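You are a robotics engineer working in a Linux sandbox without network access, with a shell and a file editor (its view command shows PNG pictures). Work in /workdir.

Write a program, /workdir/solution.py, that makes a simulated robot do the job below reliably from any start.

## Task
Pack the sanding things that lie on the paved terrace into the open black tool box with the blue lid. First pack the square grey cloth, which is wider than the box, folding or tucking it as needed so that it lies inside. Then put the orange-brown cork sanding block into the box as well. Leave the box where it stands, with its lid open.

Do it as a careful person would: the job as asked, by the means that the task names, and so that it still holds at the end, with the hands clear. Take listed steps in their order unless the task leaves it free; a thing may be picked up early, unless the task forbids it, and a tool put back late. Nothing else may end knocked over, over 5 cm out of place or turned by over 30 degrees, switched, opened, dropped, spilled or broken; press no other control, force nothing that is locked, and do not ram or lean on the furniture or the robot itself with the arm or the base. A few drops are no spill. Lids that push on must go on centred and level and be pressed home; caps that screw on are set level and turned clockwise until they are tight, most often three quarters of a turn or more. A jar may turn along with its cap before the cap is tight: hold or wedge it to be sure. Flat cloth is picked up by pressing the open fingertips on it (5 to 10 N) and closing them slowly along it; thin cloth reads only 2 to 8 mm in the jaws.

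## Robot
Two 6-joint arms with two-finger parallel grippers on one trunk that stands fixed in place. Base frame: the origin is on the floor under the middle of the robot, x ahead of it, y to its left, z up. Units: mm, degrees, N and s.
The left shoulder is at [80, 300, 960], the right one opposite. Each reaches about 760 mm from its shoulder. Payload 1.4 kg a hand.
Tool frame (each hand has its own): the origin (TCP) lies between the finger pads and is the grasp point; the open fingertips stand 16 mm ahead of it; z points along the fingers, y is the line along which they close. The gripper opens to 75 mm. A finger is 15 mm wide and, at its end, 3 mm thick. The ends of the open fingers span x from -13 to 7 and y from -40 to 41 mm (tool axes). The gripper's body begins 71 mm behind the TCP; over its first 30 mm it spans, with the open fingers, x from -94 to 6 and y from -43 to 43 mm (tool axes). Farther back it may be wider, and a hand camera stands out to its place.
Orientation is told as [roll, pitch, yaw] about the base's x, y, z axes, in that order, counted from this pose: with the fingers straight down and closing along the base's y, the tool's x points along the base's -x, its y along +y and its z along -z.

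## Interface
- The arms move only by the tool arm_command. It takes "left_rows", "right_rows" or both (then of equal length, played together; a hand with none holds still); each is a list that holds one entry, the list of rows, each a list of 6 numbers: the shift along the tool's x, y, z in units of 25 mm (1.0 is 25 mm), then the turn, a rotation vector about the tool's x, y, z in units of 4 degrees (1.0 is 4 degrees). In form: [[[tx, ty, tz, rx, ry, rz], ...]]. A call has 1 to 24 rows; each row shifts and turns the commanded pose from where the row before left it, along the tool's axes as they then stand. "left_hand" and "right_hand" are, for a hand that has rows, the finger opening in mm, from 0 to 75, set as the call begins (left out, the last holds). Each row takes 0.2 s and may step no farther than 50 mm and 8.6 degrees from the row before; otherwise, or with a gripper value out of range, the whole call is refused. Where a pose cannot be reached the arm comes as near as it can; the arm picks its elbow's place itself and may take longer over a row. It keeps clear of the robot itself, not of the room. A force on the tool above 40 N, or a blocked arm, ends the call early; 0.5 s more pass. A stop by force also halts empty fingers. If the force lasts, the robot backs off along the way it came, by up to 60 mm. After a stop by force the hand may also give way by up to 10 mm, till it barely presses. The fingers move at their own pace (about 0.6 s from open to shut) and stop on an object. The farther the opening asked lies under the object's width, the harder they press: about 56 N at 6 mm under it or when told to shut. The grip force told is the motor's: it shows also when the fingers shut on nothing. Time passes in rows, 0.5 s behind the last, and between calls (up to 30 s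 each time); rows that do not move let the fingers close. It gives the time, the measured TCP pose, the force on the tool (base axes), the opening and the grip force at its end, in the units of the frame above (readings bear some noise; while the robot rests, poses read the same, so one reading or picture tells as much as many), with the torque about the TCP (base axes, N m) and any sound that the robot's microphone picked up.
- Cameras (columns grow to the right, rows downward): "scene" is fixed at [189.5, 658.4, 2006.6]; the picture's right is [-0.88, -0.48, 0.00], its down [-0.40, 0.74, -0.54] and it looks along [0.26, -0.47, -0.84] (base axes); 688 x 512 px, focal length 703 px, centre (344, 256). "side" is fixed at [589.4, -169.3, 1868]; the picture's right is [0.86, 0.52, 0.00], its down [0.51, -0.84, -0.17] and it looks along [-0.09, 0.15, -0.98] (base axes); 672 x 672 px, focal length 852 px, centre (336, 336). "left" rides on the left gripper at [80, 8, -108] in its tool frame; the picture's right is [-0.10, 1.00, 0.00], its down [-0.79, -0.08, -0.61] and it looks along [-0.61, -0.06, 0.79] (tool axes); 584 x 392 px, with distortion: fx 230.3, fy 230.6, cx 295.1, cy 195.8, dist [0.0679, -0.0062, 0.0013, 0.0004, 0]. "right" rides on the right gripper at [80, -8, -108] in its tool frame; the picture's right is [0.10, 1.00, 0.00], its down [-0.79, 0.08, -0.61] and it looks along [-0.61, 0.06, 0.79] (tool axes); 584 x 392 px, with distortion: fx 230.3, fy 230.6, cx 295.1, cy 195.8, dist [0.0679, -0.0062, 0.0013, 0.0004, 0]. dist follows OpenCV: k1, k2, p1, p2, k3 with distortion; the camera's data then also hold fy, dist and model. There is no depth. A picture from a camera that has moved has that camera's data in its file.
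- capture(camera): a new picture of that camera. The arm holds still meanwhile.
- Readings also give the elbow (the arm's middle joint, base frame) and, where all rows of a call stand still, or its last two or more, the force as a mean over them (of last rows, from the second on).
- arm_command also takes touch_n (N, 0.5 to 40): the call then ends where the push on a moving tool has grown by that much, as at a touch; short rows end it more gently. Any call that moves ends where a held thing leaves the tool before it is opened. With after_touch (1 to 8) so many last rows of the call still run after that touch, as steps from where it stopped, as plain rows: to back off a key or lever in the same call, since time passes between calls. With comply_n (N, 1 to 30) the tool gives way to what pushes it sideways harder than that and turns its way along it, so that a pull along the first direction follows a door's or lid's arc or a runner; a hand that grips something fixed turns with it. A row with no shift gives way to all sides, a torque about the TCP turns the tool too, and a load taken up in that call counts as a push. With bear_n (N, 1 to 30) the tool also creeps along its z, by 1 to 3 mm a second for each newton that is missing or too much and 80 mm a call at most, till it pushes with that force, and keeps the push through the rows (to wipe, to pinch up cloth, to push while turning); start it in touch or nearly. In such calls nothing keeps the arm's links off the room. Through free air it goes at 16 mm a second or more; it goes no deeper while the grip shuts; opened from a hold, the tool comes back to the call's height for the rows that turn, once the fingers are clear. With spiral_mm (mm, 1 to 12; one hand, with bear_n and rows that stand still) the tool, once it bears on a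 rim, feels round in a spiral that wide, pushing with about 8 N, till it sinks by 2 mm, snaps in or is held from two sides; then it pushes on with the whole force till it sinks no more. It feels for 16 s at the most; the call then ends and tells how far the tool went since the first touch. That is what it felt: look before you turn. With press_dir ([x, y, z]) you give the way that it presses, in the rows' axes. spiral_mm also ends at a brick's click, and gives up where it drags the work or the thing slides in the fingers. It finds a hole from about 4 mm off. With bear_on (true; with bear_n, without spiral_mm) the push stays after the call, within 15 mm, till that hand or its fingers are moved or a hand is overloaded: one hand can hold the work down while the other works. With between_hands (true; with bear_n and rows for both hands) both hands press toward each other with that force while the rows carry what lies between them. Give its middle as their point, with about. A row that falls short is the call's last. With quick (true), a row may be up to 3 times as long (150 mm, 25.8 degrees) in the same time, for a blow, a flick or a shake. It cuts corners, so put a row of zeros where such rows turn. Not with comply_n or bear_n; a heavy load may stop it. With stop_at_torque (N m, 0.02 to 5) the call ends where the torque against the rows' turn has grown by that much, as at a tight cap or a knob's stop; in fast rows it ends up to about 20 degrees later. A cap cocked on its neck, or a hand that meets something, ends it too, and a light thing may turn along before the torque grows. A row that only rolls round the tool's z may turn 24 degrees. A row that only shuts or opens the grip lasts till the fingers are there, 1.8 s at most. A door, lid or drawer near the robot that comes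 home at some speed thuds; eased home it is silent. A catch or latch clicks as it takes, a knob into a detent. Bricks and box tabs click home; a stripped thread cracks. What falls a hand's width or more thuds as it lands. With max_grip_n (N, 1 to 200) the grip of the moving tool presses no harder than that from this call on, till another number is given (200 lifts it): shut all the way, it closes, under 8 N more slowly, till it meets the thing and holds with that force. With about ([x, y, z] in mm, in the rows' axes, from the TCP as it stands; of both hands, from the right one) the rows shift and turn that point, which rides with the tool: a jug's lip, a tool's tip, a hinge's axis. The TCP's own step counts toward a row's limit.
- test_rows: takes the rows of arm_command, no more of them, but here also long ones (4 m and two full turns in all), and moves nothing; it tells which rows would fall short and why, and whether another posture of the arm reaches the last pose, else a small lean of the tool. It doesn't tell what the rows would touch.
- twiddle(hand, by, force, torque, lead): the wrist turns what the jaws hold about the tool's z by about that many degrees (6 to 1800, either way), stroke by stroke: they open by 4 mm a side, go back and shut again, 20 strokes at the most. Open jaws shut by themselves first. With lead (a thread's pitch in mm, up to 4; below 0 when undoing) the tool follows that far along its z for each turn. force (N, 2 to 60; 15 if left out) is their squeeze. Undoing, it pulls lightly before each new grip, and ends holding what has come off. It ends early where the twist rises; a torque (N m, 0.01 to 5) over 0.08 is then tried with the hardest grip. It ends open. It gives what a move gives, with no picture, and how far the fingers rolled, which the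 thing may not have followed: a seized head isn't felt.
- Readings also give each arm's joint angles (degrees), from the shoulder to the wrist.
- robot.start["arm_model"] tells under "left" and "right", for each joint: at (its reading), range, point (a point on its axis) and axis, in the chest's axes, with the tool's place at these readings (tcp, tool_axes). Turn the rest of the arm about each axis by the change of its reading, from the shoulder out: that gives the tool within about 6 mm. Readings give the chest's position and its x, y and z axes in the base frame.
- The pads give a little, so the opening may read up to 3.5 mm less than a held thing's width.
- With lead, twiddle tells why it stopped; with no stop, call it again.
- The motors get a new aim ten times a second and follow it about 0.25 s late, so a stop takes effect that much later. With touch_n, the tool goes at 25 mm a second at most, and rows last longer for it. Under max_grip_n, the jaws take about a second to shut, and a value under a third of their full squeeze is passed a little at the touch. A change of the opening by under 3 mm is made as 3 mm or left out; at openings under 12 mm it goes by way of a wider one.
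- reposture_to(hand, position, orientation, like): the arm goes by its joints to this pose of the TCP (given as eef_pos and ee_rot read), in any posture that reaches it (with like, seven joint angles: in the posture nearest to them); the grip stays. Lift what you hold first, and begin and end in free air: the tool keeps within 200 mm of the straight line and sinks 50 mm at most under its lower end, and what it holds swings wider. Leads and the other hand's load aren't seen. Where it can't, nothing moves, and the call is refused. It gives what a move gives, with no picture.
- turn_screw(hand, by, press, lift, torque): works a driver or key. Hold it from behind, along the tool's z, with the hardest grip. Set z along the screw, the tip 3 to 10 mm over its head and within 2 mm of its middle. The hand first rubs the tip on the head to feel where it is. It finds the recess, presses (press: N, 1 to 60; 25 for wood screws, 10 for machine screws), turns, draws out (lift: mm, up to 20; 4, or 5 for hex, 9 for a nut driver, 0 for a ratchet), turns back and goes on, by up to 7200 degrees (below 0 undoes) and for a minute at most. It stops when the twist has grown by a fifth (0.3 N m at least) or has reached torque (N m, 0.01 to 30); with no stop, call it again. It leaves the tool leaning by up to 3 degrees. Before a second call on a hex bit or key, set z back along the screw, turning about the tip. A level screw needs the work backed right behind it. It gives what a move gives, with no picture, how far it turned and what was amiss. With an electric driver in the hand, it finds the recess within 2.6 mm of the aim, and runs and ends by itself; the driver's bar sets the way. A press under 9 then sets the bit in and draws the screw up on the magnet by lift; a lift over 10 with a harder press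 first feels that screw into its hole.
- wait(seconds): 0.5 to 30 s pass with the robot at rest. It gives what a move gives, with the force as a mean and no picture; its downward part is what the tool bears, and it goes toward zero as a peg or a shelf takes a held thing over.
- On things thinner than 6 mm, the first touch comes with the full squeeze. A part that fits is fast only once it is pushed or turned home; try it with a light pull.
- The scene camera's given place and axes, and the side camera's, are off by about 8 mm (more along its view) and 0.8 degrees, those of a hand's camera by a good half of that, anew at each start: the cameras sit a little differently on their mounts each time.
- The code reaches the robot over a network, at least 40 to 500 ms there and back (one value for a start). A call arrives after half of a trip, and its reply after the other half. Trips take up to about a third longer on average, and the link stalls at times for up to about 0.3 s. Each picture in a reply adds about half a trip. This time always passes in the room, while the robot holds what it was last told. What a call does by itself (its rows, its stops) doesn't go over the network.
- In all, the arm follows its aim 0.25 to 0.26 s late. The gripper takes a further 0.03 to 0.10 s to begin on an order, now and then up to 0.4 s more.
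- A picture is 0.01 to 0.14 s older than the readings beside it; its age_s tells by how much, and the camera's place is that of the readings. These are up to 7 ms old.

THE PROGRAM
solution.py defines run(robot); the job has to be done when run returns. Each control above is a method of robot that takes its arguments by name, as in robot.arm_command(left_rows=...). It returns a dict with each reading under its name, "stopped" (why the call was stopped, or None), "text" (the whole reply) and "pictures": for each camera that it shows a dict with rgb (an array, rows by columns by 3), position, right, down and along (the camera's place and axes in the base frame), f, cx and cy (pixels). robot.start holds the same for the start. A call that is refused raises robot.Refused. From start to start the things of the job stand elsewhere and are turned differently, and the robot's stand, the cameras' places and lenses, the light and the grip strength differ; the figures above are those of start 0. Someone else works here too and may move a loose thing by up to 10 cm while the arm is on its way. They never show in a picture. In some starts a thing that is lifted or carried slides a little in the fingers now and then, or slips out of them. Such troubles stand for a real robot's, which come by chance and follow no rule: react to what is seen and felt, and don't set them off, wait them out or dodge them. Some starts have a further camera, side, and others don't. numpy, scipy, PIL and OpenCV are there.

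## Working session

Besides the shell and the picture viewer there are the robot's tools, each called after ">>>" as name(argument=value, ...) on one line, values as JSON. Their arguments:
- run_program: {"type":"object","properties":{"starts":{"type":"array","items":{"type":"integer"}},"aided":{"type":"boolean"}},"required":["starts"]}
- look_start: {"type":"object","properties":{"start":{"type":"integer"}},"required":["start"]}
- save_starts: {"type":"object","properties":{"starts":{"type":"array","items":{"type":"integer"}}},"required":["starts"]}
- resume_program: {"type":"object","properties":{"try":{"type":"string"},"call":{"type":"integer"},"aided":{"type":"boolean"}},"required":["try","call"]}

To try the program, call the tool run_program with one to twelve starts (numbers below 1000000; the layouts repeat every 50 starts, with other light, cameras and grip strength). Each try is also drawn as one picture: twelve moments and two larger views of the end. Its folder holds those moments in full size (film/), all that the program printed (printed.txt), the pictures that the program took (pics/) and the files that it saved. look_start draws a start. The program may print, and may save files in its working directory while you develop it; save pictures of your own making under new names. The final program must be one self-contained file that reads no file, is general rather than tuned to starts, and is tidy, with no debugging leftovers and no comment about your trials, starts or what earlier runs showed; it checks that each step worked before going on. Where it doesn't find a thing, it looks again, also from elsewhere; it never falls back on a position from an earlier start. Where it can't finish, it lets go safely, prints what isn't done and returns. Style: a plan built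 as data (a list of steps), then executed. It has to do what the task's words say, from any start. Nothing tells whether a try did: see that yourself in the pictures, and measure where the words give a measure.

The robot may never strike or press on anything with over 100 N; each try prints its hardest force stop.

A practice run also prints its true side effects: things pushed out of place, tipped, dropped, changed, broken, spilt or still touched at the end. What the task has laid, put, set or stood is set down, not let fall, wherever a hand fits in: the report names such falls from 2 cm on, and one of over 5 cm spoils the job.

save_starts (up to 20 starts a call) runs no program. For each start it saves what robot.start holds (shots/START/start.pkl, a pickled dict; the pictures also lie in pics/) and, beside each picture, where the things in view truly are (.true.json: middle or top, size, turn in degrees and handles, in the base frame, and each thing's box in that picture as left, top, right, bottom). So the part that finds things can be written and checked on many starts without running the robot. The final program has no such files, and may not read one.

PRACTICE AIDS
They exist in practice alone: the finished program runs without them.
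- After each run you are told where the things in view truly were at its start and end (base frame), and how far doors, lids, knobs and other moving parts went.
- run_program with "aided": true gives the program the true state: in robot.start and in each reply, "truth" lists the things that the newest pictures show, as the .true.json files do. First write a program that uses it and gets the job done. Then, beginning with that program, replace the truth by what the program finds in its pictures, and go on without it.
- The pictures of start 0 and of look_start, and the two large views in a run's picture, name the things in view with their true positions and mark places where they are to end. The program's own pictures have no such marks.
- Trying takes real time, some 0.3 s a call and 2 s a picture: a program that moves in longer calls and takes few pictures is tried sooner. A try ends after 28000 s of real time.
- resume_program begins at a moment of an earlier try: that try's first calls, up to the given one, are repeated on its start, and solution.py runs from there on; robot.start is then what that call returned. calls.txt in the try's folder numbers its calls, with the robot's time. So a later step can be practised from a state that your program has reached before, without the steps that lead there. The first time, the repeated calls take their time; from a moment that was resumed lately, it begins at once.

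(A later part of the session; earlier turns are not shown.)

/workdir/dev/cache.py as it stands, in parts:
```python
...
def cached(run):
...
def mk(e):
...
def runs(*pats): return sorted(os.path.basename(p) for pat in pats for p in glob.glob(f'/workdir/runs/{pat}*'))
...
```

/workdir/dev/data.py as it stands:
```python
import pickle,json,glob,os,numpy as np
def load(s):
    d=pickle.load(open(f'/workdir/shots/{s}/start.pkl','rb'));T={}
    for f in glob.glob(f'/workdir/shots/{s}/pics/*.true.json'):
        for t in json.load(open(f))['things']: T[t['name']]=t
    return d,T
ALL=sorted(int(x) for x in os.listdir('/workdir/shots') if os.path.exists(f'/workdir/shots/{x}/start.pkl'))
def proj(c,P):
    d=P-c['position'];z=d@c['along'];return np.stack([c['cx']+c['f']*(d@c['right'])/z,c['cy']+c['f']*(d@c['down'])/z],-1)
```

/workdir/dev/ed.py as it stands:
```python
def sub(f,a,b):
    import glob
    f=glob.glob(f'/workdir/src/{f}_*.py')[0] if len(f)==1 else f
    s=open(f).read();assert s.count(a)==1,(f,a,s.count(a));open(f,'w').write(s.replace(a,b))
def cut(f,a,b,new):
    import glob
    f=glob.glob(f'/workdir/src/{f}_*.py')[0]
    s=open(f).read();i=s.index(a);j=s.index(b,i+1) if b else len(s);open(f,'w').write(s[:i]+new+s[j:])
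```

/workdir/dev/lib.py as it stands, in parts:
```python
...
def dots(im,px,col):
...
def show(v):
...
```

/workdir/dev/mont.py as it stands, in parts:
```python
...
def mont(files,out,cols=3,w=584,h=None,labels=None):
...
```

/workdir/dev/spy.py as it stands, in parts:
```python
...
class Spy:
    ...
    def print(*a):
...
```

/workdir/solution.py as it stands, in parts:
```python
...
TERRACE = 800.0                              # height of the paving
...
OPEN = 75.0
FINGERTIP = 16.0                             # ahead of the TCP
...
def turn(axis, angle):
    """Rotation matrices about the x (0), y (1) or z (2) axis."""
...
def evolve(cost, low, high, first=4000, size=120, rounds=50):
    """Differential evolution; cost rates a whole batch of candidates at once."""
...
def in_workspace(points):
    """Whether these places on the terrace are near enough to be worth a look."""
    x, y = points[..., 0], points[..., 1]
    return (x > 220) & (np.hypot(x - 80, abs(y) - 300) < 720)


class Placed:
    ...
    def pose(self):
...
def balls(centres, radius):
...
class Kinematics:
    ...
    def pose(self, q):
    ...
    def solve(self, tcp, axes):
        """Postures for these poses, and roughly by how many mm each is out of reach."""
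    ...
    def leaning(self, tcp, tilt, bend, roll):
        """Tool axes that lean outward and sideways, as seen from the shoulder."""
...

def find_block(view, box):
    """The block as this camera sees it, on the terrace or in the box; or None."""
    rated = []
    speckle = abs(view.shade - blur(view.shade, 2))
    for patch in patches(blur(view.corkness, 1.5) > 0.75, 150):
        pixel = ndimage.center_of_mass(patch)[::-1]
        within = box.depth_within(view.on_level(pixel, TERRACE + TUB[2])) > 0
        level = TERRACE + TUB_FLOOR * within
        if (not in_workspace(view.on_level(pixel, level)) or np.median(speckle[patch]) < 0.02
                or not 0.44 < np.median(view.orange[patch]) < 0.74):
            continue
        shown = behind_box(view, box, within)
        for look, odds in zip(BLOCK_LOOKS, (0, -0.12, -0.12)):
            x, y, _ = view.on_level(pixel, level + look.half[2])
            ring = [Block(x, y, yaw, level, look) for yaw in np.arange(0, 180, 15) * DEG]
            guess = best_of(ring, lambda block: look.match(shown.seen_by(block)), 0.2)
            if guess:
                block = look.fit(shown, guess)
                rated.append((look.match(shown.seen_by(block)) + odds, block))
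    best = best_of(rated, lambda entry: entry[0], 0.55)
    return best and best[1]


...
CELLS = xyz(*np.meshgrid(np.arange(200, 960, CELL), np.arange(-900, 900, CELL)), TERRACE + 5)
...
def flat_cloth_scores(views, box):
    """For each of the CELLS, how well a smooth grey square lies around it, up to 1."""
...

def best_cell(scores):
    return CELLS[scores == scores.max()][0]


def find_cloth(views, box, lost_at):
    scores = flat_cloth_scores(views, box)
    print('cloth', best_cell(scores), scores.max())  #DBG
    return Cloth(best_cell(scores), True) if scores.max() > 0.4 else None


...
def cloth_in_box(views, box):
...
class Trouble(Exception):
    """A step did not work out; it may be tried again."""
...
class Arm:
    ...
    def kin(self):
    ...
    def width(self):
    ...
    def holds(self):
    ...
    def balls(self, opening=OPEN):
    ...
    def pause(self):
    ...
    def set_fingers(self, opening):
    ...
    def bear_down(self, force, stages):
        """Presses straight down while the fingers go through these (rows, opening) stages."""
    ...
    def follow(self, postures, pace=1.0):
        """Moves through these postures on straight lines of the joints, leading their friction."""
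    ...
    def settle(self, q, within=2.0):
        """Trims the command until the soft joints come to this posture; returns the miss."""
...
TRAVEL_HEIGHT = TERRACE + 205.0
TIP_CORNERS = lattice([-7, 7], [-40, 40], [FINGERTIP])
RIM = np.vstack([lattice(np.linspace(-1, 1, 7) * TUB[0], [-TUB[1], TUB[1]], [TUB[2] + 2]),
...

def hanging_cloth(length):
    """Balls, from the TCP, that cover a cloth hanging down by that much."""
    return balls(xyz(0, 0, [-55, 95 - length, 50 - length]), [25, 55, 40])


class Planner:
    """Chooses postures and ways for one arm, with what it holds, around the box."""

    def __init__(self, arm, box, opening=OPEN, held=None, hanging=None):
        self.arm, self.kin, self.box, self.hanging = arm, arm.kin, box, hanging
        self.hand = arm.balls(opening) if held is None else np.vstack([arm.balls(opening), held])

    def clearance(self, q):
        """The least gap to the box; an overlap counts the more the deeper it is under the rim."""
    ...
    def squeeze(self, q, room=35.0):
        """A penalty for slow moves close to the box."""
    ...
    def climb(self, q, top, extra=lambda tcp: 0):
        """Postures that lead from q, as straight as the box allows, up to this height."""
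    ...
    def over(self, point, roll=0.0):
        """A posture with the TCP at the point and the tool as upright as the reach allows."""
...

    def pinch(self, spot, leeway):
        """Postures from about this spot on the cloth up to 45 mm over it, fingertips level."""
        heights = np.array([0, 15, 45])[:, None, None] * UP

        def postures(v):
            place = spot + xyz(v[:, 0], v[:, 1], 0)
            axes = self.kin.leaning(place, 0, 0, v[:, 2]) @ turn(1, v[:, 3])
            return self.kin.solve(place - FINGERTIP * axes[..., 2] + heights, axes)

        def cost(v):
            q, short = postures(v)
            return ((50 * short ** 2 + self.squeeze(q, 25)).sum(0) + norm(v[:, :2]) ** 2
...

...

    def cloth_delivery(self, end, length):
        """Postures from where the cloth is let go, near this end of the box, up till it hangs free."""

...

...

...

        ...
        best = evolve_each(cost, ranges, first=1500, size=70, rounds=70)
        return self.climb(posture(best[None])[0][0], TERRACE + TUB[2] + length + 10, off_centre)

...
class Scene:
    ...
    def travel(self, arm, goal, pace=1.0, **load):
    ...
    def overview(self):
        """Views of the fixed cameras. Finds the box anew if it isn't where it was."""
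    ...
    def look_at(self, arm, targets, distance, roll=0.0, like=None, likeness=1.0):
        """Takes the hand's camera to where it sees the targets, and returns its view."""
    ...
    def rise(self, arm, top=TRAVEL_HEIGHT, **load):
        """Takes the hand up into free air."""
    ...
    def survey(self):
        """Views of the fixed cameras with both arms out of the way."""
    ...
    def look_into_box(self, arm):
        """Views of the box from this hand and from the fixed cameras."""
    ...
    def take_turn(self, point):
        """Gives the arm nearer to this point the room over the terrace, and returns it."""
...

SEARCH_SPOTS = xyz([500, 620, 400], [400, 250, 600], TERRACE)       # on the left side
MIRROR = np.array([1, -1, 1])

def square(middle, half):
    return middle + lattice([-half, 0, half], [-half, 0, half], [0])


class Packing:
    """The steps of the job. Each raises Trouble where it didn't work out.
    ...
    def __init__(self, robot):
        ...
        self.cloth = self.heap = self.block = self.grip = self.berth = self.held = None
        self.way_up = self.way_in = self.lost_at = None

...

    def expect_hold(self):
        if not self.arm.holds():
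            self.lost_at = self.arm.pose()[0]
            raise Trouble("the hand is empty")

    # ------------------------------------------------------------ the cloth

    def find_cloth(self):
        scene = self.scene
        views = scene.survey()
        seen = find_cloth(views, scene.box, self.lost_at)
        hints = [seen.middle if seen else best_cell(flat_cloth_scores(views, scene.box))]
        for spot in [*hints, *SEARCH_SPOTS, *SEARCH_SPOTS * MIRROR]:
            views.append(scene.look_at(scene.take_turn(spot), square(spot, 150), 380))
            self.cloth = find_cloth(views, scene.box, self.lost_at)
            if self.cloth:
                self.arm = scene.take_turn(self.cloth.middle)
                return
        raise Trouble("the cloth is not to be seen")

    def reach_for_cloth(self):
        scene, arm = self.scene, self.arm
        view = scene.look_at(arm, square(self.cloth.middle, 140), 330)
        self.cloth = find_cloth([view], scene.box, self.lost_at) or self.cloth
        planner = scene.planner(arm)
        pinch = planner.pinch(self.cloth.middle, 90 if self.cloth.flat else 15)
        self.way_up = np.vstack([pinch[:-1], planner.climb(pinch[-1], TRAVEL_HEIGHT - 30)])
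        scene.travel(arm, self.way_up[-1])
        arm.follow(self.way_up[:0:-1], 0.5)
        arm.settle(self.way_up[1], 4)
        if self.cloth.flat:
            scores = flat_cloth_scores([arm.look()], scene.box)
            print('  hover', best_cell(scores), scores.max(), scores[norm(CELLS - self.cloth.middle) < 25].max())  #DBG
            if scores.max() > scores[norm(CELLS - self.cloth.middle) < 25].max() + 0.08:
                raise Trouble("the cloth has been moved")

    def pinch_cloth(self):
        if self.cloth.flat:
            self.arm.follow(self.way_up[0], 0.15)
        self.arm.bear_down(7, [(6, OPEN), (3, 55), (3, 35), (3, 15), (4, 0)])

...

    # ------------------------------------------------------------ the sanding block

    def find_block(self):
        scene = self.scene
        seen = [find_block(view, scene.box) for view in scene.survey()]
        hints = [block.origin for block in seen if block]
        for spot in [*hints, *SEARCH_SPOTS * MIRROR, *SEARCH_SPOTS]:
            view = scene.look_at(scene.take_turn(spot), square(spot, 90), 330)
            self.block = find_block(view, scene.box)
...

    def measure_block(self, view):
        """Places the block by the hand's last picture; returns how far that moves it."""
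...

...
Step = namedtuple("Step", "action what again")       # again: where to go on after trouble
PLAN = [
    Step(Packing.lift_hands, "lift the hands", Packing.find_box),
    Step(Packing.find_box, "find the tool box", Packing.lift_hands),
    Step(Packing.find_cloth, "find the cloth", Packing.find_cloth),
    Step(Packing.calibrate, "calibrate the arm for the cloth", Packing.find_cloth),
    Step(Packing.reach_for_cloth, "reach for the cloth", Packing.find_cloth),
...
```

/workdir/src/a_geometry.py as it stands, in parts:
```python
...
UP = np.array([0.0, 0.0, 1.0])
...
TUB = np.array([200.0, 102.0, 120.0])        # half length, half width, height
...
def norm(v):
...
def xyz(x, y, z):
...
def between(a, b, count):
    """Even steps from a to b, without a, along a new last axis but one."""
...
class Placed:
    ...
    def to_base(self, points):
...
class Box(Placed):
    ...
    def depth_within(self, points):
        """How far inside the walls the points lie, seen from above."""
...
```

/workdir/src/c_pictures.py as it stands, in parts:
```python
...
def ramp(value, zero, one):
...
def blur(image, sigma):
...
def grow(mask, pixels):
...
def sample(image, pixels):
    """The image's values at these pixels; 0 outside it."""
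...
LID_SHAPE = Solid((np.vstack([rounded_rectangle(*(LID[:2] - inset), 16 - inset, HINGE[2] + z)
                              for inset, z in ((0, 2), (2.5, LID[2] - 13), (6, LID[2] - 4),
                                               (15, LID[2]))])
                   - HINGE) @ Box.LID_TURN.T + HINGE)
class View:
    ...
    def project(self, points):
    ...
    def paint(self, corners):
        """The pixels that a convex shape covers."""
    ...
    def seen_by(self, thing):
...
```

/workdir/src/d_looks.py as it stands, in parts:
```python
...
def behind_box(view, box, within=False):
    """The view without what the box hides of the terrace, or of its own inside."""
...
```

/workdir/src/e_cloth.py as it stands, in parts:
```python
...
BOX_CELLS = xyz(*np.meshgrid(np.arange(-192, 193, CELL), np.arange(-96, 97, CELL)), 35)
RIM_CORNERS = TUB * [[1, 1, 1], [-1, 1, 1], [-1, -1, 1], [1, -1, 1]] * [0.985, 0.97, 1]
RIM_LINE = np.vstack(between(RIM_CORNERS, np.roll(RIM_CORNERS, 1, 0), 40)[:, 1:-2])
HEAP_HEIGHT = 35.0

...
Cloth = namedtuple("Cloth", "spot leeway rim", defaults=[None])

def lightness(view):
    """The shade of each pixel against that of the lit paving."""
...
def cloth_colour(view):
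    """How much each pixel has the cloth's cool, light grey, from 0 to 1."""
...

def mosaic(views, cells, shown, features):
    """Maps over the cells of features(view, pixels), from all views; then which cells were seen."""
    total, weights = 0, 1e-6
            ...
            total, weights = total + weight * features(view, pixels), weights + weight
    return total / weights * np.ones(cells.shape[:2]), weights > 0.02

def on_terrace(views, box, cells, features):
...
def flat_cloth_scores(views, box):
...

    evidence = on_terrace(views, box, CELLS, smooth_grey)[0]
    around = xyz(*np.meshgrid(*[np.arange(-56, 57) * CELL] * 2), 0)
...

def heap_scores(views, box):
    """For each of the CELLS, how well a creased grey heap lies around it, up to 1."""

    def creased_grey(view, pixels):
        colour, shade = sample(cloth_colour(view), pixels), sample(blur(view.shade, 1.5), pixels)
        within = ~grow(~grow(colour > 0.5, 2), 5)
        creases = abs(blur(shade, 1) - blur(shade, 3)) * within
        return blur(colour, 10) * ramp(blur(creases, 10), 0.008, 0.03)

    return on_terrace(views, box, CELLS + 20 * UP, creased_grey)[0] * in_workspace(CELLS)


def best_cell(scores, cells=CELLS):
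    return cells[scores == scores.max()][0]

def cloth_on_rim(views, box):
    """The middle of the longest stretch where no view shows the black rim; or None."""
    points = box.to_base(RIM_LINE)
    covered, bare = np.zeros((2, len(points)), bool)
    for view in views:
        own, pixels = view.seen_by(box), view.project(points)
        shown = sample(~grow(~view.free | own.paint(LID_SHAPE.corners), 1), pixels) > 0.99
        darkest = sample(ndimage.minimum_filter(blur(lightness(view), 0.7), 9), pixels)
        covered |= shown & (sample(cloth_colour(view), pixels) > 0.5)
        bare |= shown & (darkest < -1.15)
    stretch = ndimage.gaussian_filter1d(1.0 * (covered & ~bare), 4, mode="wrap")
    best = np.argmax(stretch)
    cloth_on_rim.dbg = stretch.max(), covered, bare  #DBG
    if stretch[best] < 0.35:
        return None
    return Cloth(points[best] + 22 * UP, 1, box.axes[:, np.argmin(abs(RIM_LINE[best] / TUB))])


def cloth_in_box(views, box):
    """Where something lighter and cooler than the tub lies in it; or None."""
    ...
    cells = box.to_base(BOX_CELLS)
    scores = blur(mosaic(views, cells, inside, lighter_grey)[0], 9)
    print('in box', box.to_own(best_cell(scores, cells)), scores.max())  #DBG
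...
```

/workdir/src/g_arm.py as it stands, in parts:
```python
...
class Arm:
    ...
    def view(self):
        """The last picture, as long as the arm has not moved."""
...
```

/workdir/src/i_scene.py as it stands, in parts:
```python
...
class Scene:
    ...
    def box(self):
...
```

View /workdir/pics/a.jpg

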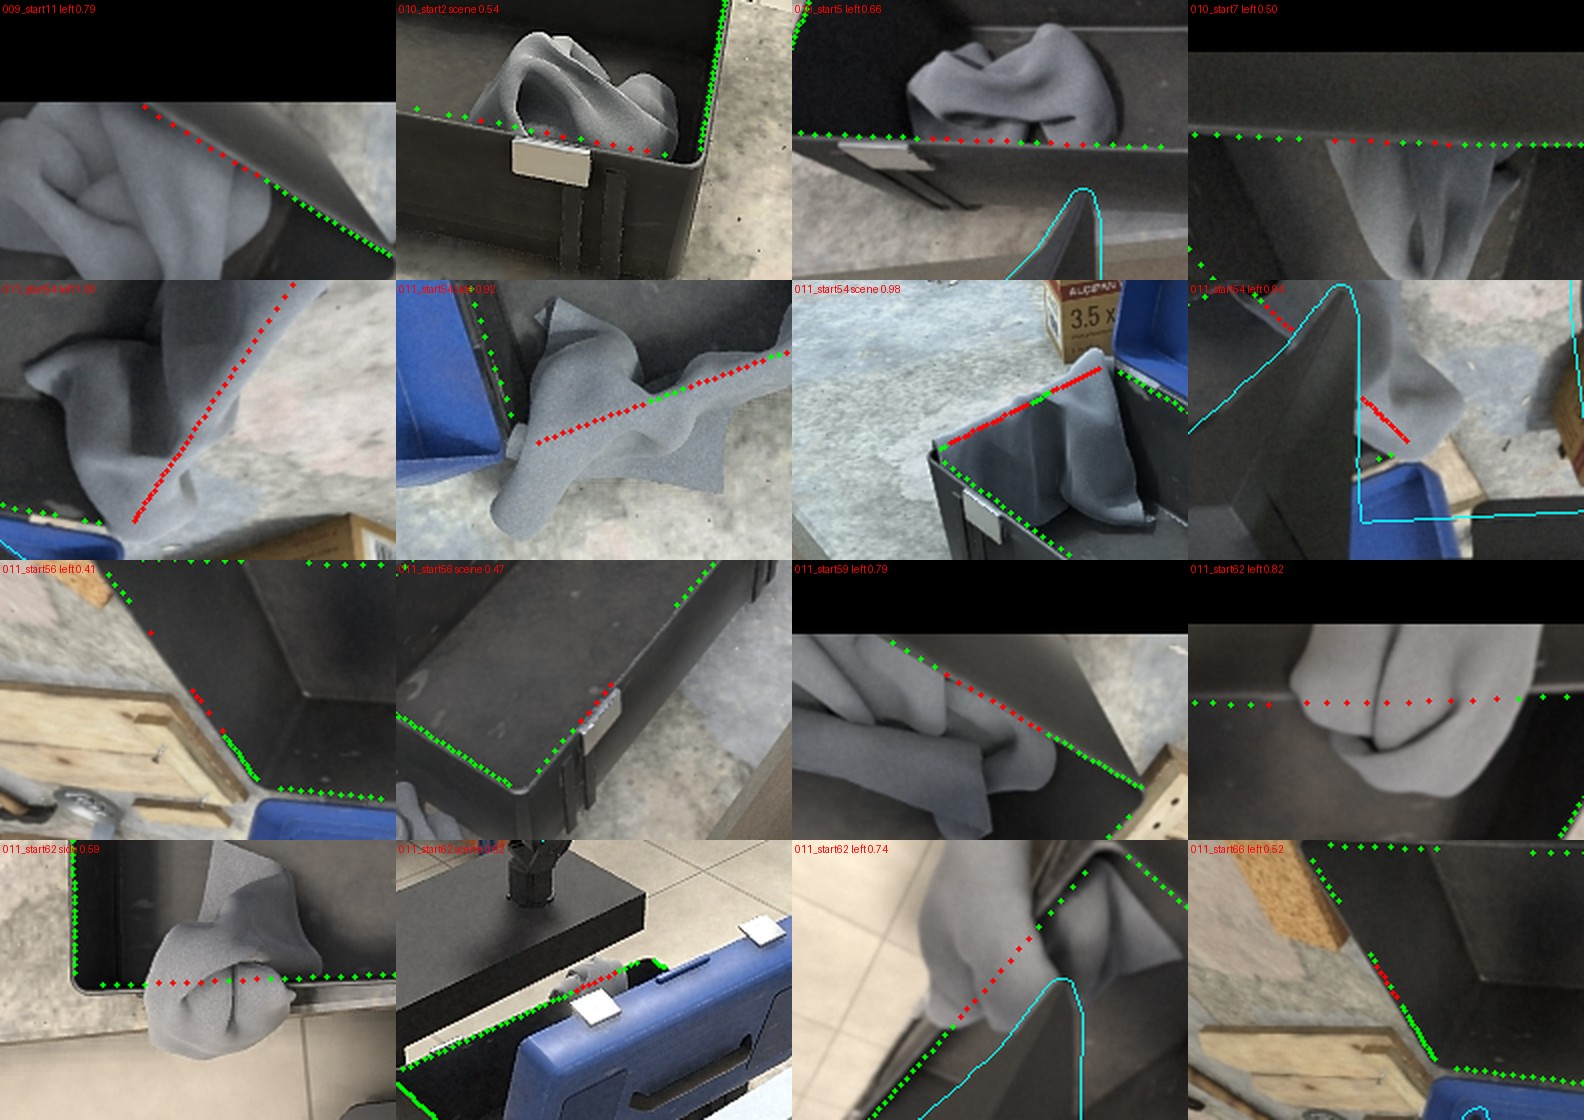

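```bash
cd /workdir/dev && python - <<'E'
from ed import *
cut('e','RIM_CORNERS =','HEAP_HEIGHT','''RIM_CORNERS = (TUB + [[-13, -13, -6], [-3, -3, 2], [9, 9, -6]])[:, None] * xyz(
    [1, -1, -1, 1, 1], [1, 1, -1, -1, 1], 1)
RIM_CELLS = between(RIM_CORNERS[:, :4], RIM_CORNERS[:, 1:], 40)[:, :, 1:-2].reshape(3, -1, 3)
''')
cut('e','def cloth_on_rim','def cloth_in_box','''def cloth_on_rim(views, box):
    """The cloth where its colour shows on the rim and on both sides of it; or None."""

    def beside_lid(view):
        return view.free & ~view.seen_by(box).paint(LID_SHAPE.corners)

    cells = box.to_base(RIM_CELLS)
    draped = mosaic(views, cells, beside_lid,
                    lambda view, pixels: sample(cloth_colour(view), pixels).min(0))[1]
    scores = ndimage.gaussian_filter1d(draped, 3, mode="wrap")
    cloth_on_rim.dbg = scores.max(), draped  #DBG
    if scores.max() < 0.4:
        return None
    along = np.argmin(abs(best_cell(scores, RIM_CELLS[1]) / TUB))
    return Cloth(best_cell(scores, cells[1]) + 20 * UP, 1, box.axes[:, along])


''')
sub('e','; then which cells were seen','')
sub('e','Maps over the cells of features(view, pixels), from all views','A map over the cells of feature(view, pixels), averaged over the views that show them')
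s=open('../src/e_cloth.py').read().replace('features','feature').replace(', weights > 0.02','').replace('smooth_grey)[0]','smooth_grey)').replace('creased_grey)[0]','creased_grey)').replace('lighter_grey)[0]','lighter_grey)')
open('../src/e_cloth.py','w').write(s)
sub('e','''        within = ~grow(~grow(colour > 0.5, 2), 5)
        creases = abs(blur(shade, 1) - blur(shade, 3)) * within
''','''        within = ~grow(~grow(colour > 0.5, 2), 5)
        fine, coarse = (blur(shade * within, s) / (blur(within, s) + 1e-6) for s in (1, 3))
        creases = abs(fine - coarse) * within
''')
E
(python t_cloth.py 009 010_start1 010_start2 > /tmp/o1 & python t_cloth.py 010_start5 010_start7 011 >/tmp/o2; wait; cat /tmp/o1 /tmp/o2)
```

```text
911 |flat| si:66@10,63@446,0 sc:58@13,0,0 le:84@5,24,10 le:82@6,31@86,11 le:17,86@4,0 |in| le:7,0,0 si:10,51@321,0 sc:11,6,0 ri:14,75@356,35
924 |flat| si:58@8,0,0 sc:64@16,97@248,0 le:80@7,21,0 le:83@7,32@94,0 le:14,88@11,0 |in| le:12,0,0 si:12,20,0 sc:23,97@295,0 ri:15,0,4
926 |flat| si:90@9,17,0 sc:72@10,2,0 le:80@3,22,0 le:78@4,34@106,0 le:21,89@25,0 |in| le:7,0,0 si:11,15,0 sc:11,2,0 ri:7,53@156,53
95 |flat| si:69@10,56@460,0 sc:54@17,43@636,1 le:84@10,31@92,0 le:82@5,40@75,0 le:19,88@13,0 |in| le:10,59@299,4 si:12,49@297,0 sc:12,26@356,4 ri:10,14,31
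97 |flat| si:62@13,0,0 sc:49@73,18,0 le:86@10,24,19 le:83@5,35@79,19 le:19,91@4,0
98 |flat| si:74@16,22,1 sc:77@14,16,0 le:83@6,13,4 le:80@5,39@100,16 le:21,86@31,0 |in| le:9,0,0 si:11,16,1 sc:10,11,0 ri:20,37@360,11
015 |flat| si:40@9,0,0 sc:82@10,9,2 le:60@68,20,0 le:81@9,37@106,1 le:7,72@31,0 |in| le:12,0,0 si:12,0,0 sc:12,5,1 si:12,0,0 sc:12,5,1 ri:13,55@355,4
02 |flat| si:92@13,16,0 sc:52@9,0,0 le:81@7,27@109,6 le:81@6,42@90,0 le:7,3,0 |in| le:13,0,0 si:11,10,0 sc:12,0,0 si:11,12,0 sc:12,0,0 ri:8,29@280,0
024 |flat| si:58@8,0,0 sc:64@16,97@248,0 le:80@7,20,0 le:82@8,32@97,0 le:6,69@26,0 |in| le:13,0,0 si:12,0,0 sc:23,97@307,0 si:12,0,0 sc:23,97@305,0 ri:15,0,4
05 |flat| si:69@10,56@460,0 sc:54@17,36@634,1 le:84@10,29@95,0 le:83@5,37@78,0 le:7,0,0 |in| le:9,43@338,7 si:12,50@298,0 sc:12,40@351,6 si:12,49@298,0 sc:12,26@352,7 ri:11,13,32
07 |flat| si:62@13,0,0 sc:49@73,18,0 le:86@10,25,25 le:82@5,35@79,24 le:7,19,0 |in| le:9,0,27 si:11,10,0 sc:9,13,0 si:11,10,0 sc:9,14,0 ri:16,27@324,0
150 |flat| si:65@7,70@425,0 sc:94@11,0,8 le:86@10,22,0 le:82@4,39@99,0 le:7,18,0 |heap| le:9,0,3 si:10,78@18,0 sc:10,82@30,8 le:17,82@29,1
153 |flat| si:55@16,0,1 sc:40@26,11,0 le:84@8,27@112,0 le:84@10,39@86,0 le:7,0,0 |heap| le:8,63@43,1 si:12,66@24,0 sc:9,76@56,0 le:18,77@9,0
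154 |flat| si:60@11,60@379,0 sc:65@19,29@651,8 le:83@12,23,2 le:81@7,36@85,1 le:7,39@59,0 |rim| le:8,26@156,97 si:10,41@355,97 sc:12,29@448,98 le:13,19,96
156 |flat| si:58@5,0,0 sc:65@7,2,13 le:85@3,17,1 le:85@5,29@94,0 le:7,0,0 |heap| le:7,10,22 si:11,57@13,0 sc:9,75@36,6 le:18,82@92,0
159 |flat| si:53@4,56@463,2 sc:41@5,0,0 le:83@5,22,21 le:84@7,35@95,27 le:18,89@25,0 |in| le:12,0,1 si:12,47@393,0 sc:12,0,0 le:10,0,0
162 |flat| si:74@3,0,0 sc:24,98@91,12 le:84@11,16,1 le:82@5,30@88,0 le:7,69@35,0 |rim| le:22,2,90 si:11,55@20,76 sc:16,94@432,88 le:11,26@42,86
166 |flat| si:90@3,0,0 sc:67@1,0,0 le:82@4,25@103,0 le:83@7,37@81,0 le:12,80@24,0 |heap| le:7,46@29,43 si:11,77@23,0 sc:12,80@27,0 le:12,76@14,0
169 |flat| si:68@7,2,0 sc:49@15,53@760,0 le:84@11,22,1 le:83@7,35@86,1 le:7,0,0 |in| le:12,0,6 si:12,0,0 sc:12,50@526,0 le:8,0,37
```

```bash
cd /workdir/dev && cat > tmp.py <<'E'
from cache import *
ims=[];L=[]
for r,ns in {'009_start11':[3,18],'009_start24':[4],'009_start26':[18],'009_start5':[8,15,16],'011_start50':[3],'011_start62':[4,12],'011_start69':[12],'011_start56':[13]}.items():
    for e in cached(r):
        if e['n'] in ns:
            v,b=mk(e);h=heap_scores([v],b);im=show(v);m=cloth_colour(v)>.5;im[grow(m,1)&~m]=(255,0,0)
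            cloth_on_rim([v],b);dots(im,v.project(b.to_base(RIM_CELLS[1]))[cloth_on_rim.dbg[1]>.4],(255,255,0))
            cv2.circle(im,tuple(v.project(best_cell(h)+20*UP).astype(int).tolist()),6,(0,255,0),2)
            ims.append(im);L.append(f"{r} {e['cam']} {h.max():.2f}")
mont(ims,'../pics/a.jpg',4,460,400,L)
E
rm -f ../pics/a.jpg; python tmp.py
```

```text
(no output)
```

View /workdir/pics/a.jpg

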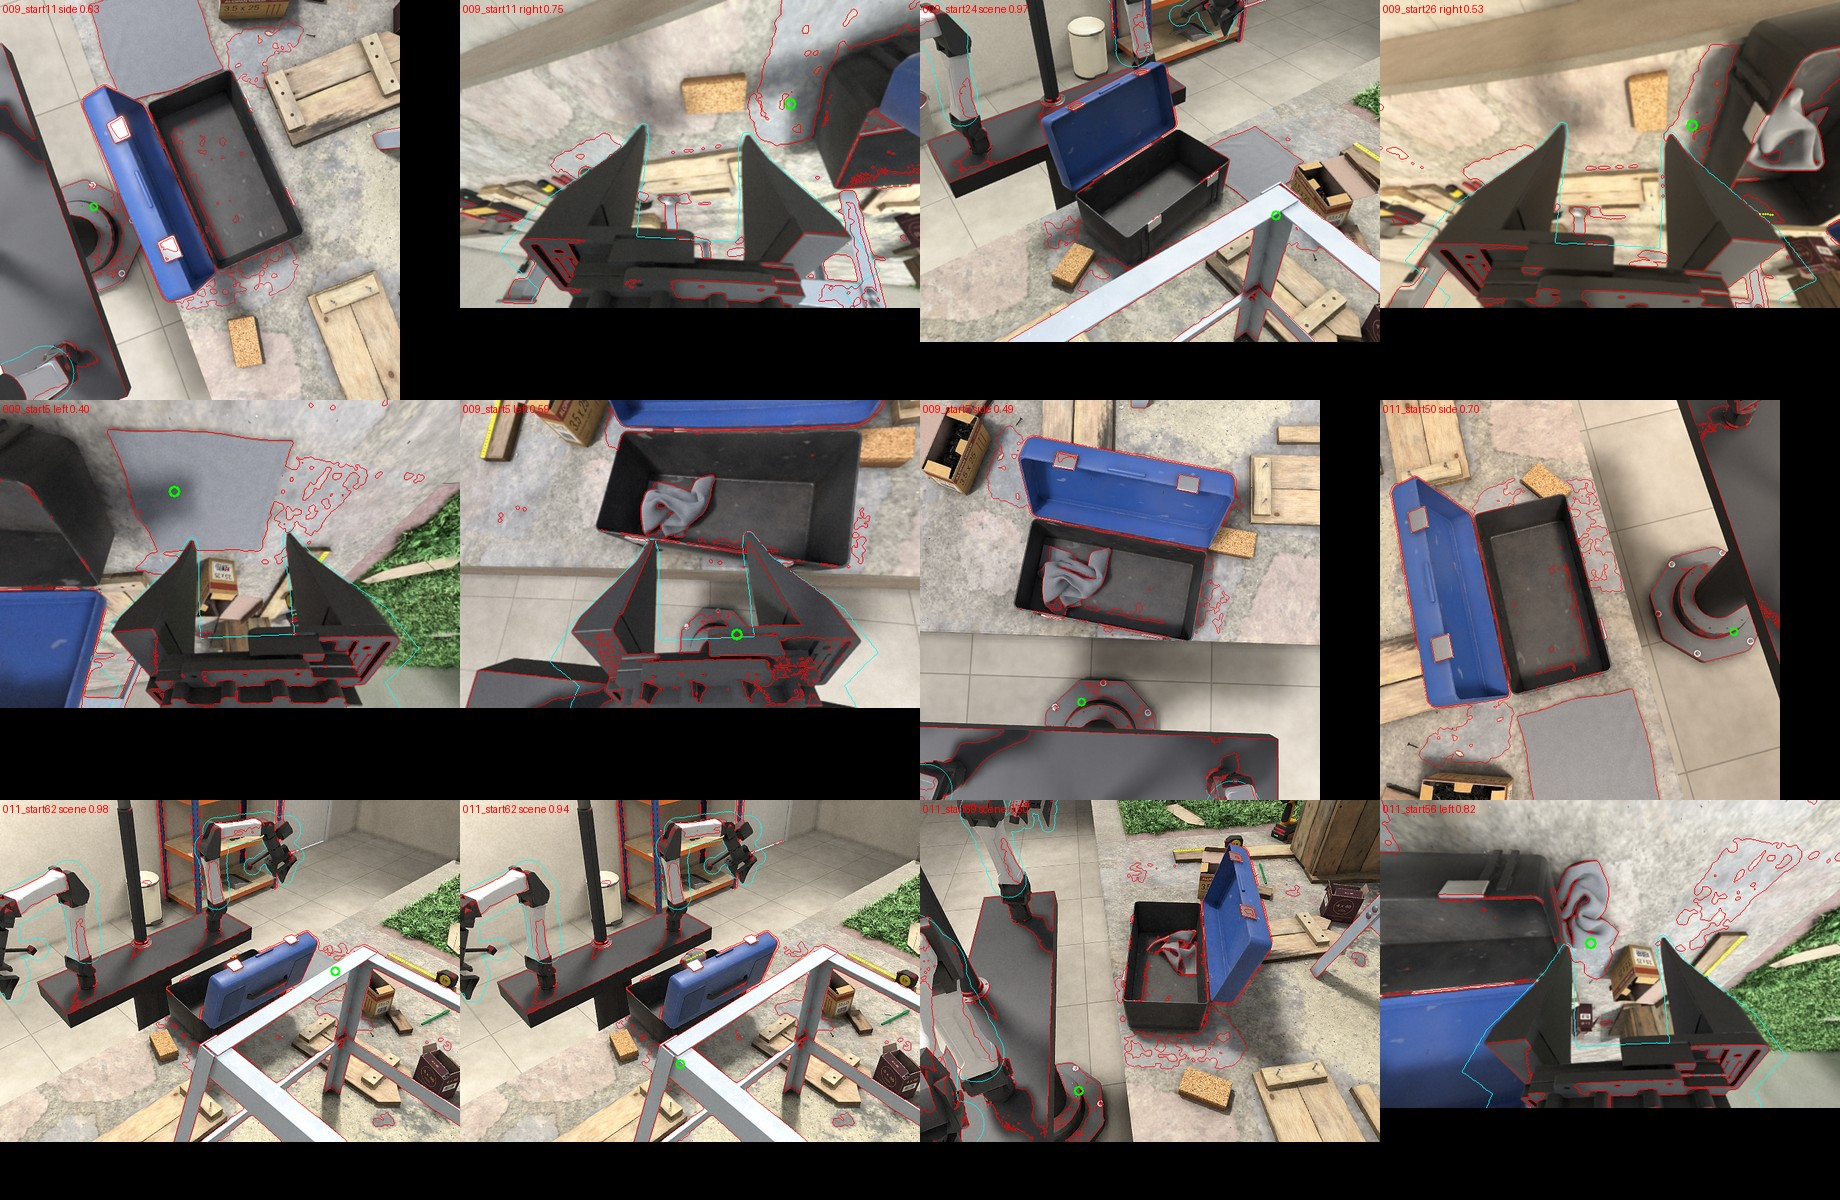

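```bash
cd /workdir/dev && cat > tmp.py <<'E'
from cache import *
def feats(v,b):
    px=v.project(CELLS+20*UP);shown=sample(~grow(~behind_box(v,b).free,3),px)>.99
    colour,shade=sample(cloth_colour(v),px)*shown,sample(blur(lightness(v),1.5),px)
    within=~grow(~grow(colour>.5,2),5)
    c1=abs(blur(shade,1)-blur(shade,2))*within
    return colour,[blur(c1,10)*1000,blur(np.minimum(c1,.05),10)*1000,blur(ramp(c1,.015,.04),10)*100,100*blur(shade*colour,10)/(blur(colour,10)+1e-6),100*blur(colour,10)]
for r in runs('009','011'):
    for e in cached(r):
        if e['step'][:9] in('check the','see that ','gather','find the ','reach for') and e['n']>2 and e['n']<19 and e['n']!=9:
            v,b=mk(e);t=e['truth']['rag'][:3];h=heap_scores([v],b)
            kind='flat' if t[2]<808 else 'rim' if t[2]>860 else 'in' if b.depth_within(t)>0 else 'heap'
            if h.max()>.4:
                c,F=feats(v,b);i=h==h.max();true=kind=='heap' and norm((best_cell(h)-t)[:2])<100
                print('TRUE ' if true else 'false',r,e['n'],e['cam'],best_cell(h)[:2],np.array([f[i][0] for f in F]))
E
python tmp.py | sort
```

```text
TRUE  011_start50 11 side [628. 400.] [ 23.9  18.3  32.8 -31.5  77.9]
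TRUE  011_start50 12 scene [616. 404.] [ 27.6  20.3  36.9 -34.5  82.3]
TRUE  011_start50 13 left [616. 400.] [ 37.2  24.1  44.9 -35.1  81.5]
TRUE  011_start53 10 left [528. 400.] [ 30.   19.1  36.9 -63.   63.1]
TRUE  011_start53 11 side [508. 408.] [ 31.2  18.9  34.8 -48.8  66. ]
TRUE  011_start53 12 scene [492. 456.] [ 14.7  13.   21.2 -54.4  75.7]
TRUE  011_start53 13 left [480. 408.] [ 27.2  17.   29.9 -32.9  76.8]
TRUE  011_start56 11 side [528. 324.] [ 30.2  16.9  32.9 -41.8  56.5]
TRUE  011_start56 12 scene [576. 320.] [ 16.7  14.2  24.3 -34.6  70.3]
TRUE  011_start56 13 left [632. 324.] [ 13.3  10.4  15.5 -21.2  76.2]
TRUE  011_start66 10 left [572. 324.] [ 16.1  11.2  20.5 -27.5  59.6]
TRUE  011_start66 11 side [568. 344.] [ 28.3  18.8  33.6 -38.3  77.2]
TRUE  011_start66 12 scene [572. 344.] [ 27.1  18.6  32.6 -39.2  79.5]
TRUE  011_start66 13 left [560. 340.] [ 27.7  17.6  30.6 -32.4  75. ]
false 009_start11 16 side [224.   0.] [ 18.2  14.   26.1 -50.   55.6]
false 009_start11 18 right [ 500. -296.] [ 12.3  12.2  17.3 -39.2  73.5]
false 009_start11 3 side [224.  -4.] [ 22.5  16.3  30.9 -52.4  62.8]
false 009_start24 17 scene [796. 268.] [ 34.6  25.   45.3 -22.9  96.5]
false 009_start24 4 scene [776. 268.] [ 33.5  23.5  42.  -17.7  97.3]
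false 009_start26 18 right [ 584. -264.] [  5.8   5.8   8.3 -50.1  48.2]
false 009_start5 15 left [256. -88.] [  0.4   0.3   0.5 -84.1  14.9]
false 009_start5 16 side [224.  16.] [ 25.9  14.3  26.8 -67.3  48.6]
false 009_start5 3 side [224.  24.] [ 30.8  17.3  32.8 -66.2  56. ]
false 009_start5 4 scene [ 452. -288.] [  8.5   8.3  13.1 -41.3  46.6]
false 009_start5 8 left [504. 288.] [  7.8   7.8   4.5 -46.   93.4]
false 011_start50 3 side [224. 208.] [ 20.4  16.   29.4 -42.1  69.6]
false 011_start54 11 side [224. 204.] [ 16.8  13.5  25.8 -50.4  56.5]
false 011_start54 3 side [224. 212.] [ 24.9  18.   34.8 -49.1  60.2]
false 011_start59 11 side [224. 116.] [ 21.8  12.2  23.2 -71.9  47.3]
false 011_start59 3 side [224. 132.] [ 59.6  24.6  47.8 -70.2  56.5]
false 011_start62 11 side [348. 148.] [  1.8   1.6   2.7 -25.3  23.3]
false 011_start62 12 scene [ 656. -176.] [ 25.1  21.3  37.4 -24.9  93.3]
false 011_start62 4 scene [592. 476.] [16.1 15.5 24.1 -4.9 97.8]
false 011_start69 12 scene [ 224. -320.] [ 22.4  13.1  24.1 -68.6  50.4]
false 011_start69 4 scene [ 224. -316.] [ 22.   12.9  24.  -70.5  53.3]
```

```bash
cd /workdir/dev && python - <<'E'
from ed import *
cut('e','HEAP_HEIGHT','def lightness','''
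# Where to pinch the cloth, how far beside that would do, and the way across the rim if it's on it.
Cloth = namedtuple("Cloth", "spot leeway across", defaults=[np.zeros(3)])


''')
cut('e','def heap_scores','def best_cell','''def heap_scores(views, box):
    """For each of the CELLS, how well a creased grey heap lies around it, up to about 1."""

    def creased_grey(view, pixels):
        colour, shade = sample(cloth_colour(view), pixels), sample(blur(view.shade, 1.5), pixels)
        within = ~grow(~grow(colour * sample(view.free, pixels) > 0.5, 2), 5)
        creases = ramp(abs(blur(shade, 1) - blur(shade, 2)), 0.015, 0.04) * within
        return 1.8 * blur(creases, 10) * ramp(blur(colour, 10), 0.35, 0.6)

    return on_terrace(views, box, CELLS + 20 * UP, creased_grey) * in_workspace(CELLS)


''')
sub('e','''    along = np.argmin(abs(best_cell(scores, RIM_CELLS[1]) / TUB))
    return Cloth(best_cell(scores, cells[1]) + 20 * UP, 1, box.axes[:, along])''','''    across = np.argmax(abs(best_cell(scores, RIM_CELLS[1]) / TUB)[:2])
    return Cloth(best_cell(scores, cells[1]) + 18 * UP, 1, box.axes[:, across])''')
sub('e','scores.max() < 0.4:','scores.max() < 0.45:')
sub('e',"    cloth_on_rim.dbg = scores.max(), draped  #DBG\n","    cloth_on_rim.dbg = scores.max(), draped; print('rim', scores.max())  #DBG\n")
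cut('e','def find_cloth',None,'''def cloth_hints(views, box):
    """The places where these views make the cloth likeliest, the likelier first."""
    maps = flat_cloth_scores(views, box), heap_scores(views, box) / 2
    return [best_cell(scores) for scores in sorted(maps, key=np.max, reverse=True)]


def cloth_on_terrace(view, box):
    """The cloth, spread or in a heap, as this close view shows it; or None."""
    flat, heap = flat_cloth_scores([view], box), heap_scores([view], box)
    print('cloth', best_cell(flat), flat.max(), best_cell(heap), heap.max())  #DBG
    if flat.max() > 0.4:
        return Cloth(best_cell(flat), 90)
    return Cloth(best_cell(heap) + 20 * UP, 30) if heap.max() > 0.4 else None


''')
sub('a','(x > 220)','(x > 290)')
cut('h','    def pinch(self','    def cloth_delivery','''    def pinch(self, cloth):
        """Postures from the cloth up to 45 mm over it, with both fingertips at one height."""
        heights = np.array([0, 15, 45])[:, None, None] * UP

        def poses(v):
            place = cloth.spot + cloth.leeway * xyz(v[:, 0], v[:, 1], 0)
            axes = self.kin.leaning(place, 0, 0, v[:, 2]) @ turn(1, v[:, 3])
            return place - FINGERTIP * axes[..., 2] + heights, axes

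        def cost(v):
            tcp, axes = poses(v)
            q, short = self.kin.solve(tcp, axes)
            return ((50 * short ** 2 + self.squeeze(q, 25)).sum(0)
                    + norm(cloth.leeway * v[:, :2]) ** 2 + 1e5 * (axes[..., 1] @ cloth.across) ** 2
                    + 60 * v[:, 2] ** 2 + 2000 * (v[:, 3] + 0.15) ** 2)

        best, value = evolve(cost, [-1, -1, -1.9, -0.8], [1, 1, 1.9, 0.5], first=1000, size=60)
        print('pinch', best, value)  #DBG
        if value > 20000:
            raise Trouble("the cloth lies where the hand can't get at it")
        return self.kin.solve(*poses(best[None]))[0][:, 0]

''')
sub('h','def cloth_delivery(self, end, length):','def cloth_delivery(self, end):')
sub('h','"""Postures from where the cloth is let go, near this end of the box, up till it hangs free."""','"""Postures from where the cloth is let go, near this end of the box, up till it hangs."""')
sub('h','TERRACE + TUB[2] + length + 10, off_centre','CLOTH_HEIGHT, off_centre')
cut('h','def hanging_cloth','class Planner','')
sub('h','TIP_CORNERS = ','''CLOTH_HEIGHT = TERRACE + 450.0               # clears the rim also if it is held far off its middle
HANGING_CLOTH = balls(xyz(0, 0, [-55, -130, -200, -260]), [25, 55, 55, 40])         # from the TCP
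TIP_CORNERS = ''')
cut('j','    def expect_hold','    # ------------------------------------------------------------ the sanding','''    def expect_hold(self):
        if not self.arm.holds():
            raise Trouble("the hand is empty")

    def search(self, hints, finder, distance):
        """Looks from close by at the hinted places, then all over, till the finder finds."""
        scene = self.scene
        for spot in [*hints, *SEARCH_SPOTS]:
            view = scene.look_at(scene.take_turn(spot), square(spot, distance / 3), distance)
            found = finder(view, scene.box)
            if found:
                return found
        raise Trouble("it is not to be seen")

    # ------------------------------------------------------------ the cloth

    def find_cloth(self):
        scene = self.scene
        hints = cloth_hints(scene.survey(), scene.box)
        self.cloth = self.overhang or self.search(hints, cloth_on_terrace, 400)
        self.arm = scene.take_turn(self.cloth.spot)

    def reach_for_cloth(self):
        scene, arm = self.scene, self.arm
        if not self.overhang:
            self.cloth = cloth_on_terrace(scene.look_at(arm, square(self.cloth.spot, 140), 330),
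                                          scene.box)
        if not self.cloth:
            raise Trouble("it is no longer where it was")
        planner = scene.planner(arm)
        pinch = planner.pinch(self.cloth)
        self.way_up = np.vstack([pinch[:-1], planner.climb(pinch[-1], TRAVEL_HEIGHT - 30)])
        scene.travel(arm, self.way_up[-1])
        arm.follow(self.way_up[:0:-1], 0.5)
        arm.settle(self.way_up[1], 4)

    def pinch_cloth(self):
        self.arm.follow(self.way_up[0], 0.15)
        self.arm.bear_down(7, [(6, OPEN), (3, 55), (3, 35), (3, 15), (4, 0)])

    def lift_cloth(self):
        self.expect_hold()
        self.scene.rise(self.arm, CLOTH_HEIGHT, opening=10)
        self.expect_hold()

    def lower_cloth(self):
        scene, arm = self.scene, self.arm
        scene.overview()
        end = np.sign(scene.box.axes[:, 0] @ [0.3, arm.side, 0])
        self.way_in = scene.planner(arm, opening=arm.width() + 25).cloth_delivery(end)
        scene.travel(arm, self.way_in[-1], 0.6, opening=10, hanging=HANGING_CLOTH)
        arm.pause()
        self.expect_hold()
        arm.follow(self.way_in[::-1], 0.3)

    def release_cloth(self):
        self.arm.set_fingers(self.arm.width() + 28)
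        self.arm.follow(self.way_in[:-2], 0.4)

    def check_cloth(self):
        views, box = self.scene.look_into_box(self.arm), self.scene.box
        self.overhang, self.heap = cloth_on_rim(views, box), cloth_in_box(views, box)
        if self.overhang:
            raise Trouble("it hangs over the rim")
        if self.heap is None:
            raise Trouble("it is not in the box")

''')
cut('j','    def find_block','    def measure_block','''    def find_block(self):
        seen = [find_block(view, self.scene.box) for view in self.scene.survey()]
        self.block = self.search([block.origin for block in seen if block], find_block, 330)
        self.arm = self.scene.take_turn(self.block.origin)

''')
sub('j','self.way_up = self.way_in = self.lost_at = None','self.way_up = self.way_in = self.overhang = None')
cut('j','SEARCH_SPOTS =','def square','''SEARCH_SPOTS = xyz([500, 650, 420, 500, 650, 420], [350, 220, 600, -350, -220, -600], TERRACE)


''')
E
python - <<'E'
import sys;sys.path.insert(0,'.')
from data import *
X=np.array([[*load(s)[1]['rag']['centre'][:2],*load(s)[1]['sanding block']['centre'][:2],*load(s)[1]['tool box']['centre'][:2]] for s in ALL if all(k in load(s)[1] for k in('rag','sanding block'))]);print(X.min(0),X.max(0),len(X))
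E
cat > inject.py <<'E'


_MODES = {}
def _mode(job):
    c = job.scene.robot.truth['tool box']
    return min(_MODES.items(), key=lambda kv: abs(np.array(kv[0]) - c[:2]).sum())[1]
_lower, _done = Packing.lower_cloth, []
def lower_cloth(self):
    if _done: return _lower(self)
    _done.append(1)
    scene, arm = self.scene, self.arm
    x, y, z = _mode(self)
    end = np.sign(scene.box.axes[:, 0] @ [0.3, arm.side, 0])
    P = scene.planner(arm)
    p = scene.box.to_base([x * end, y, 350]) if x else arm.pose()[0] + [y, 0, 0]
    scene.travel(arm, P.over(p), 0.6, opening=10, hanging=HANGING_CLOTH[:2])
    p[2] = TERRACE + z
    arm.follow(P.over(p), 0.5)
    arm.set_fingers(40); arm.set_fingers(0)
    raise Trouble("practice drop")
PLAN[:] = [Step(*[lower_cloth if f is _lower else f for f in s]) for s in PLAN]
E
grep -n "_MODES =" ../solution.py
```

```text
[ 459.  339.  336. -423.  446. -111.] [ 609.  439.  632. -202.  622.   80.] 49
1611:_MODES = {(620.0, 20.0): (0, 0, 300), (483.0, 21.0): (0, -40, 170), (576.0, -11.0): (200, 0, 350), (520.0, 70.0): (235, 0, 350), (593.0, 35.0): (165, 0, 350), (446.0, 45.0): (90, -100, 350), (487.0, 37.0): (300, 0, 350), (485.0, 21.0): (100, 70, 350)}
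```

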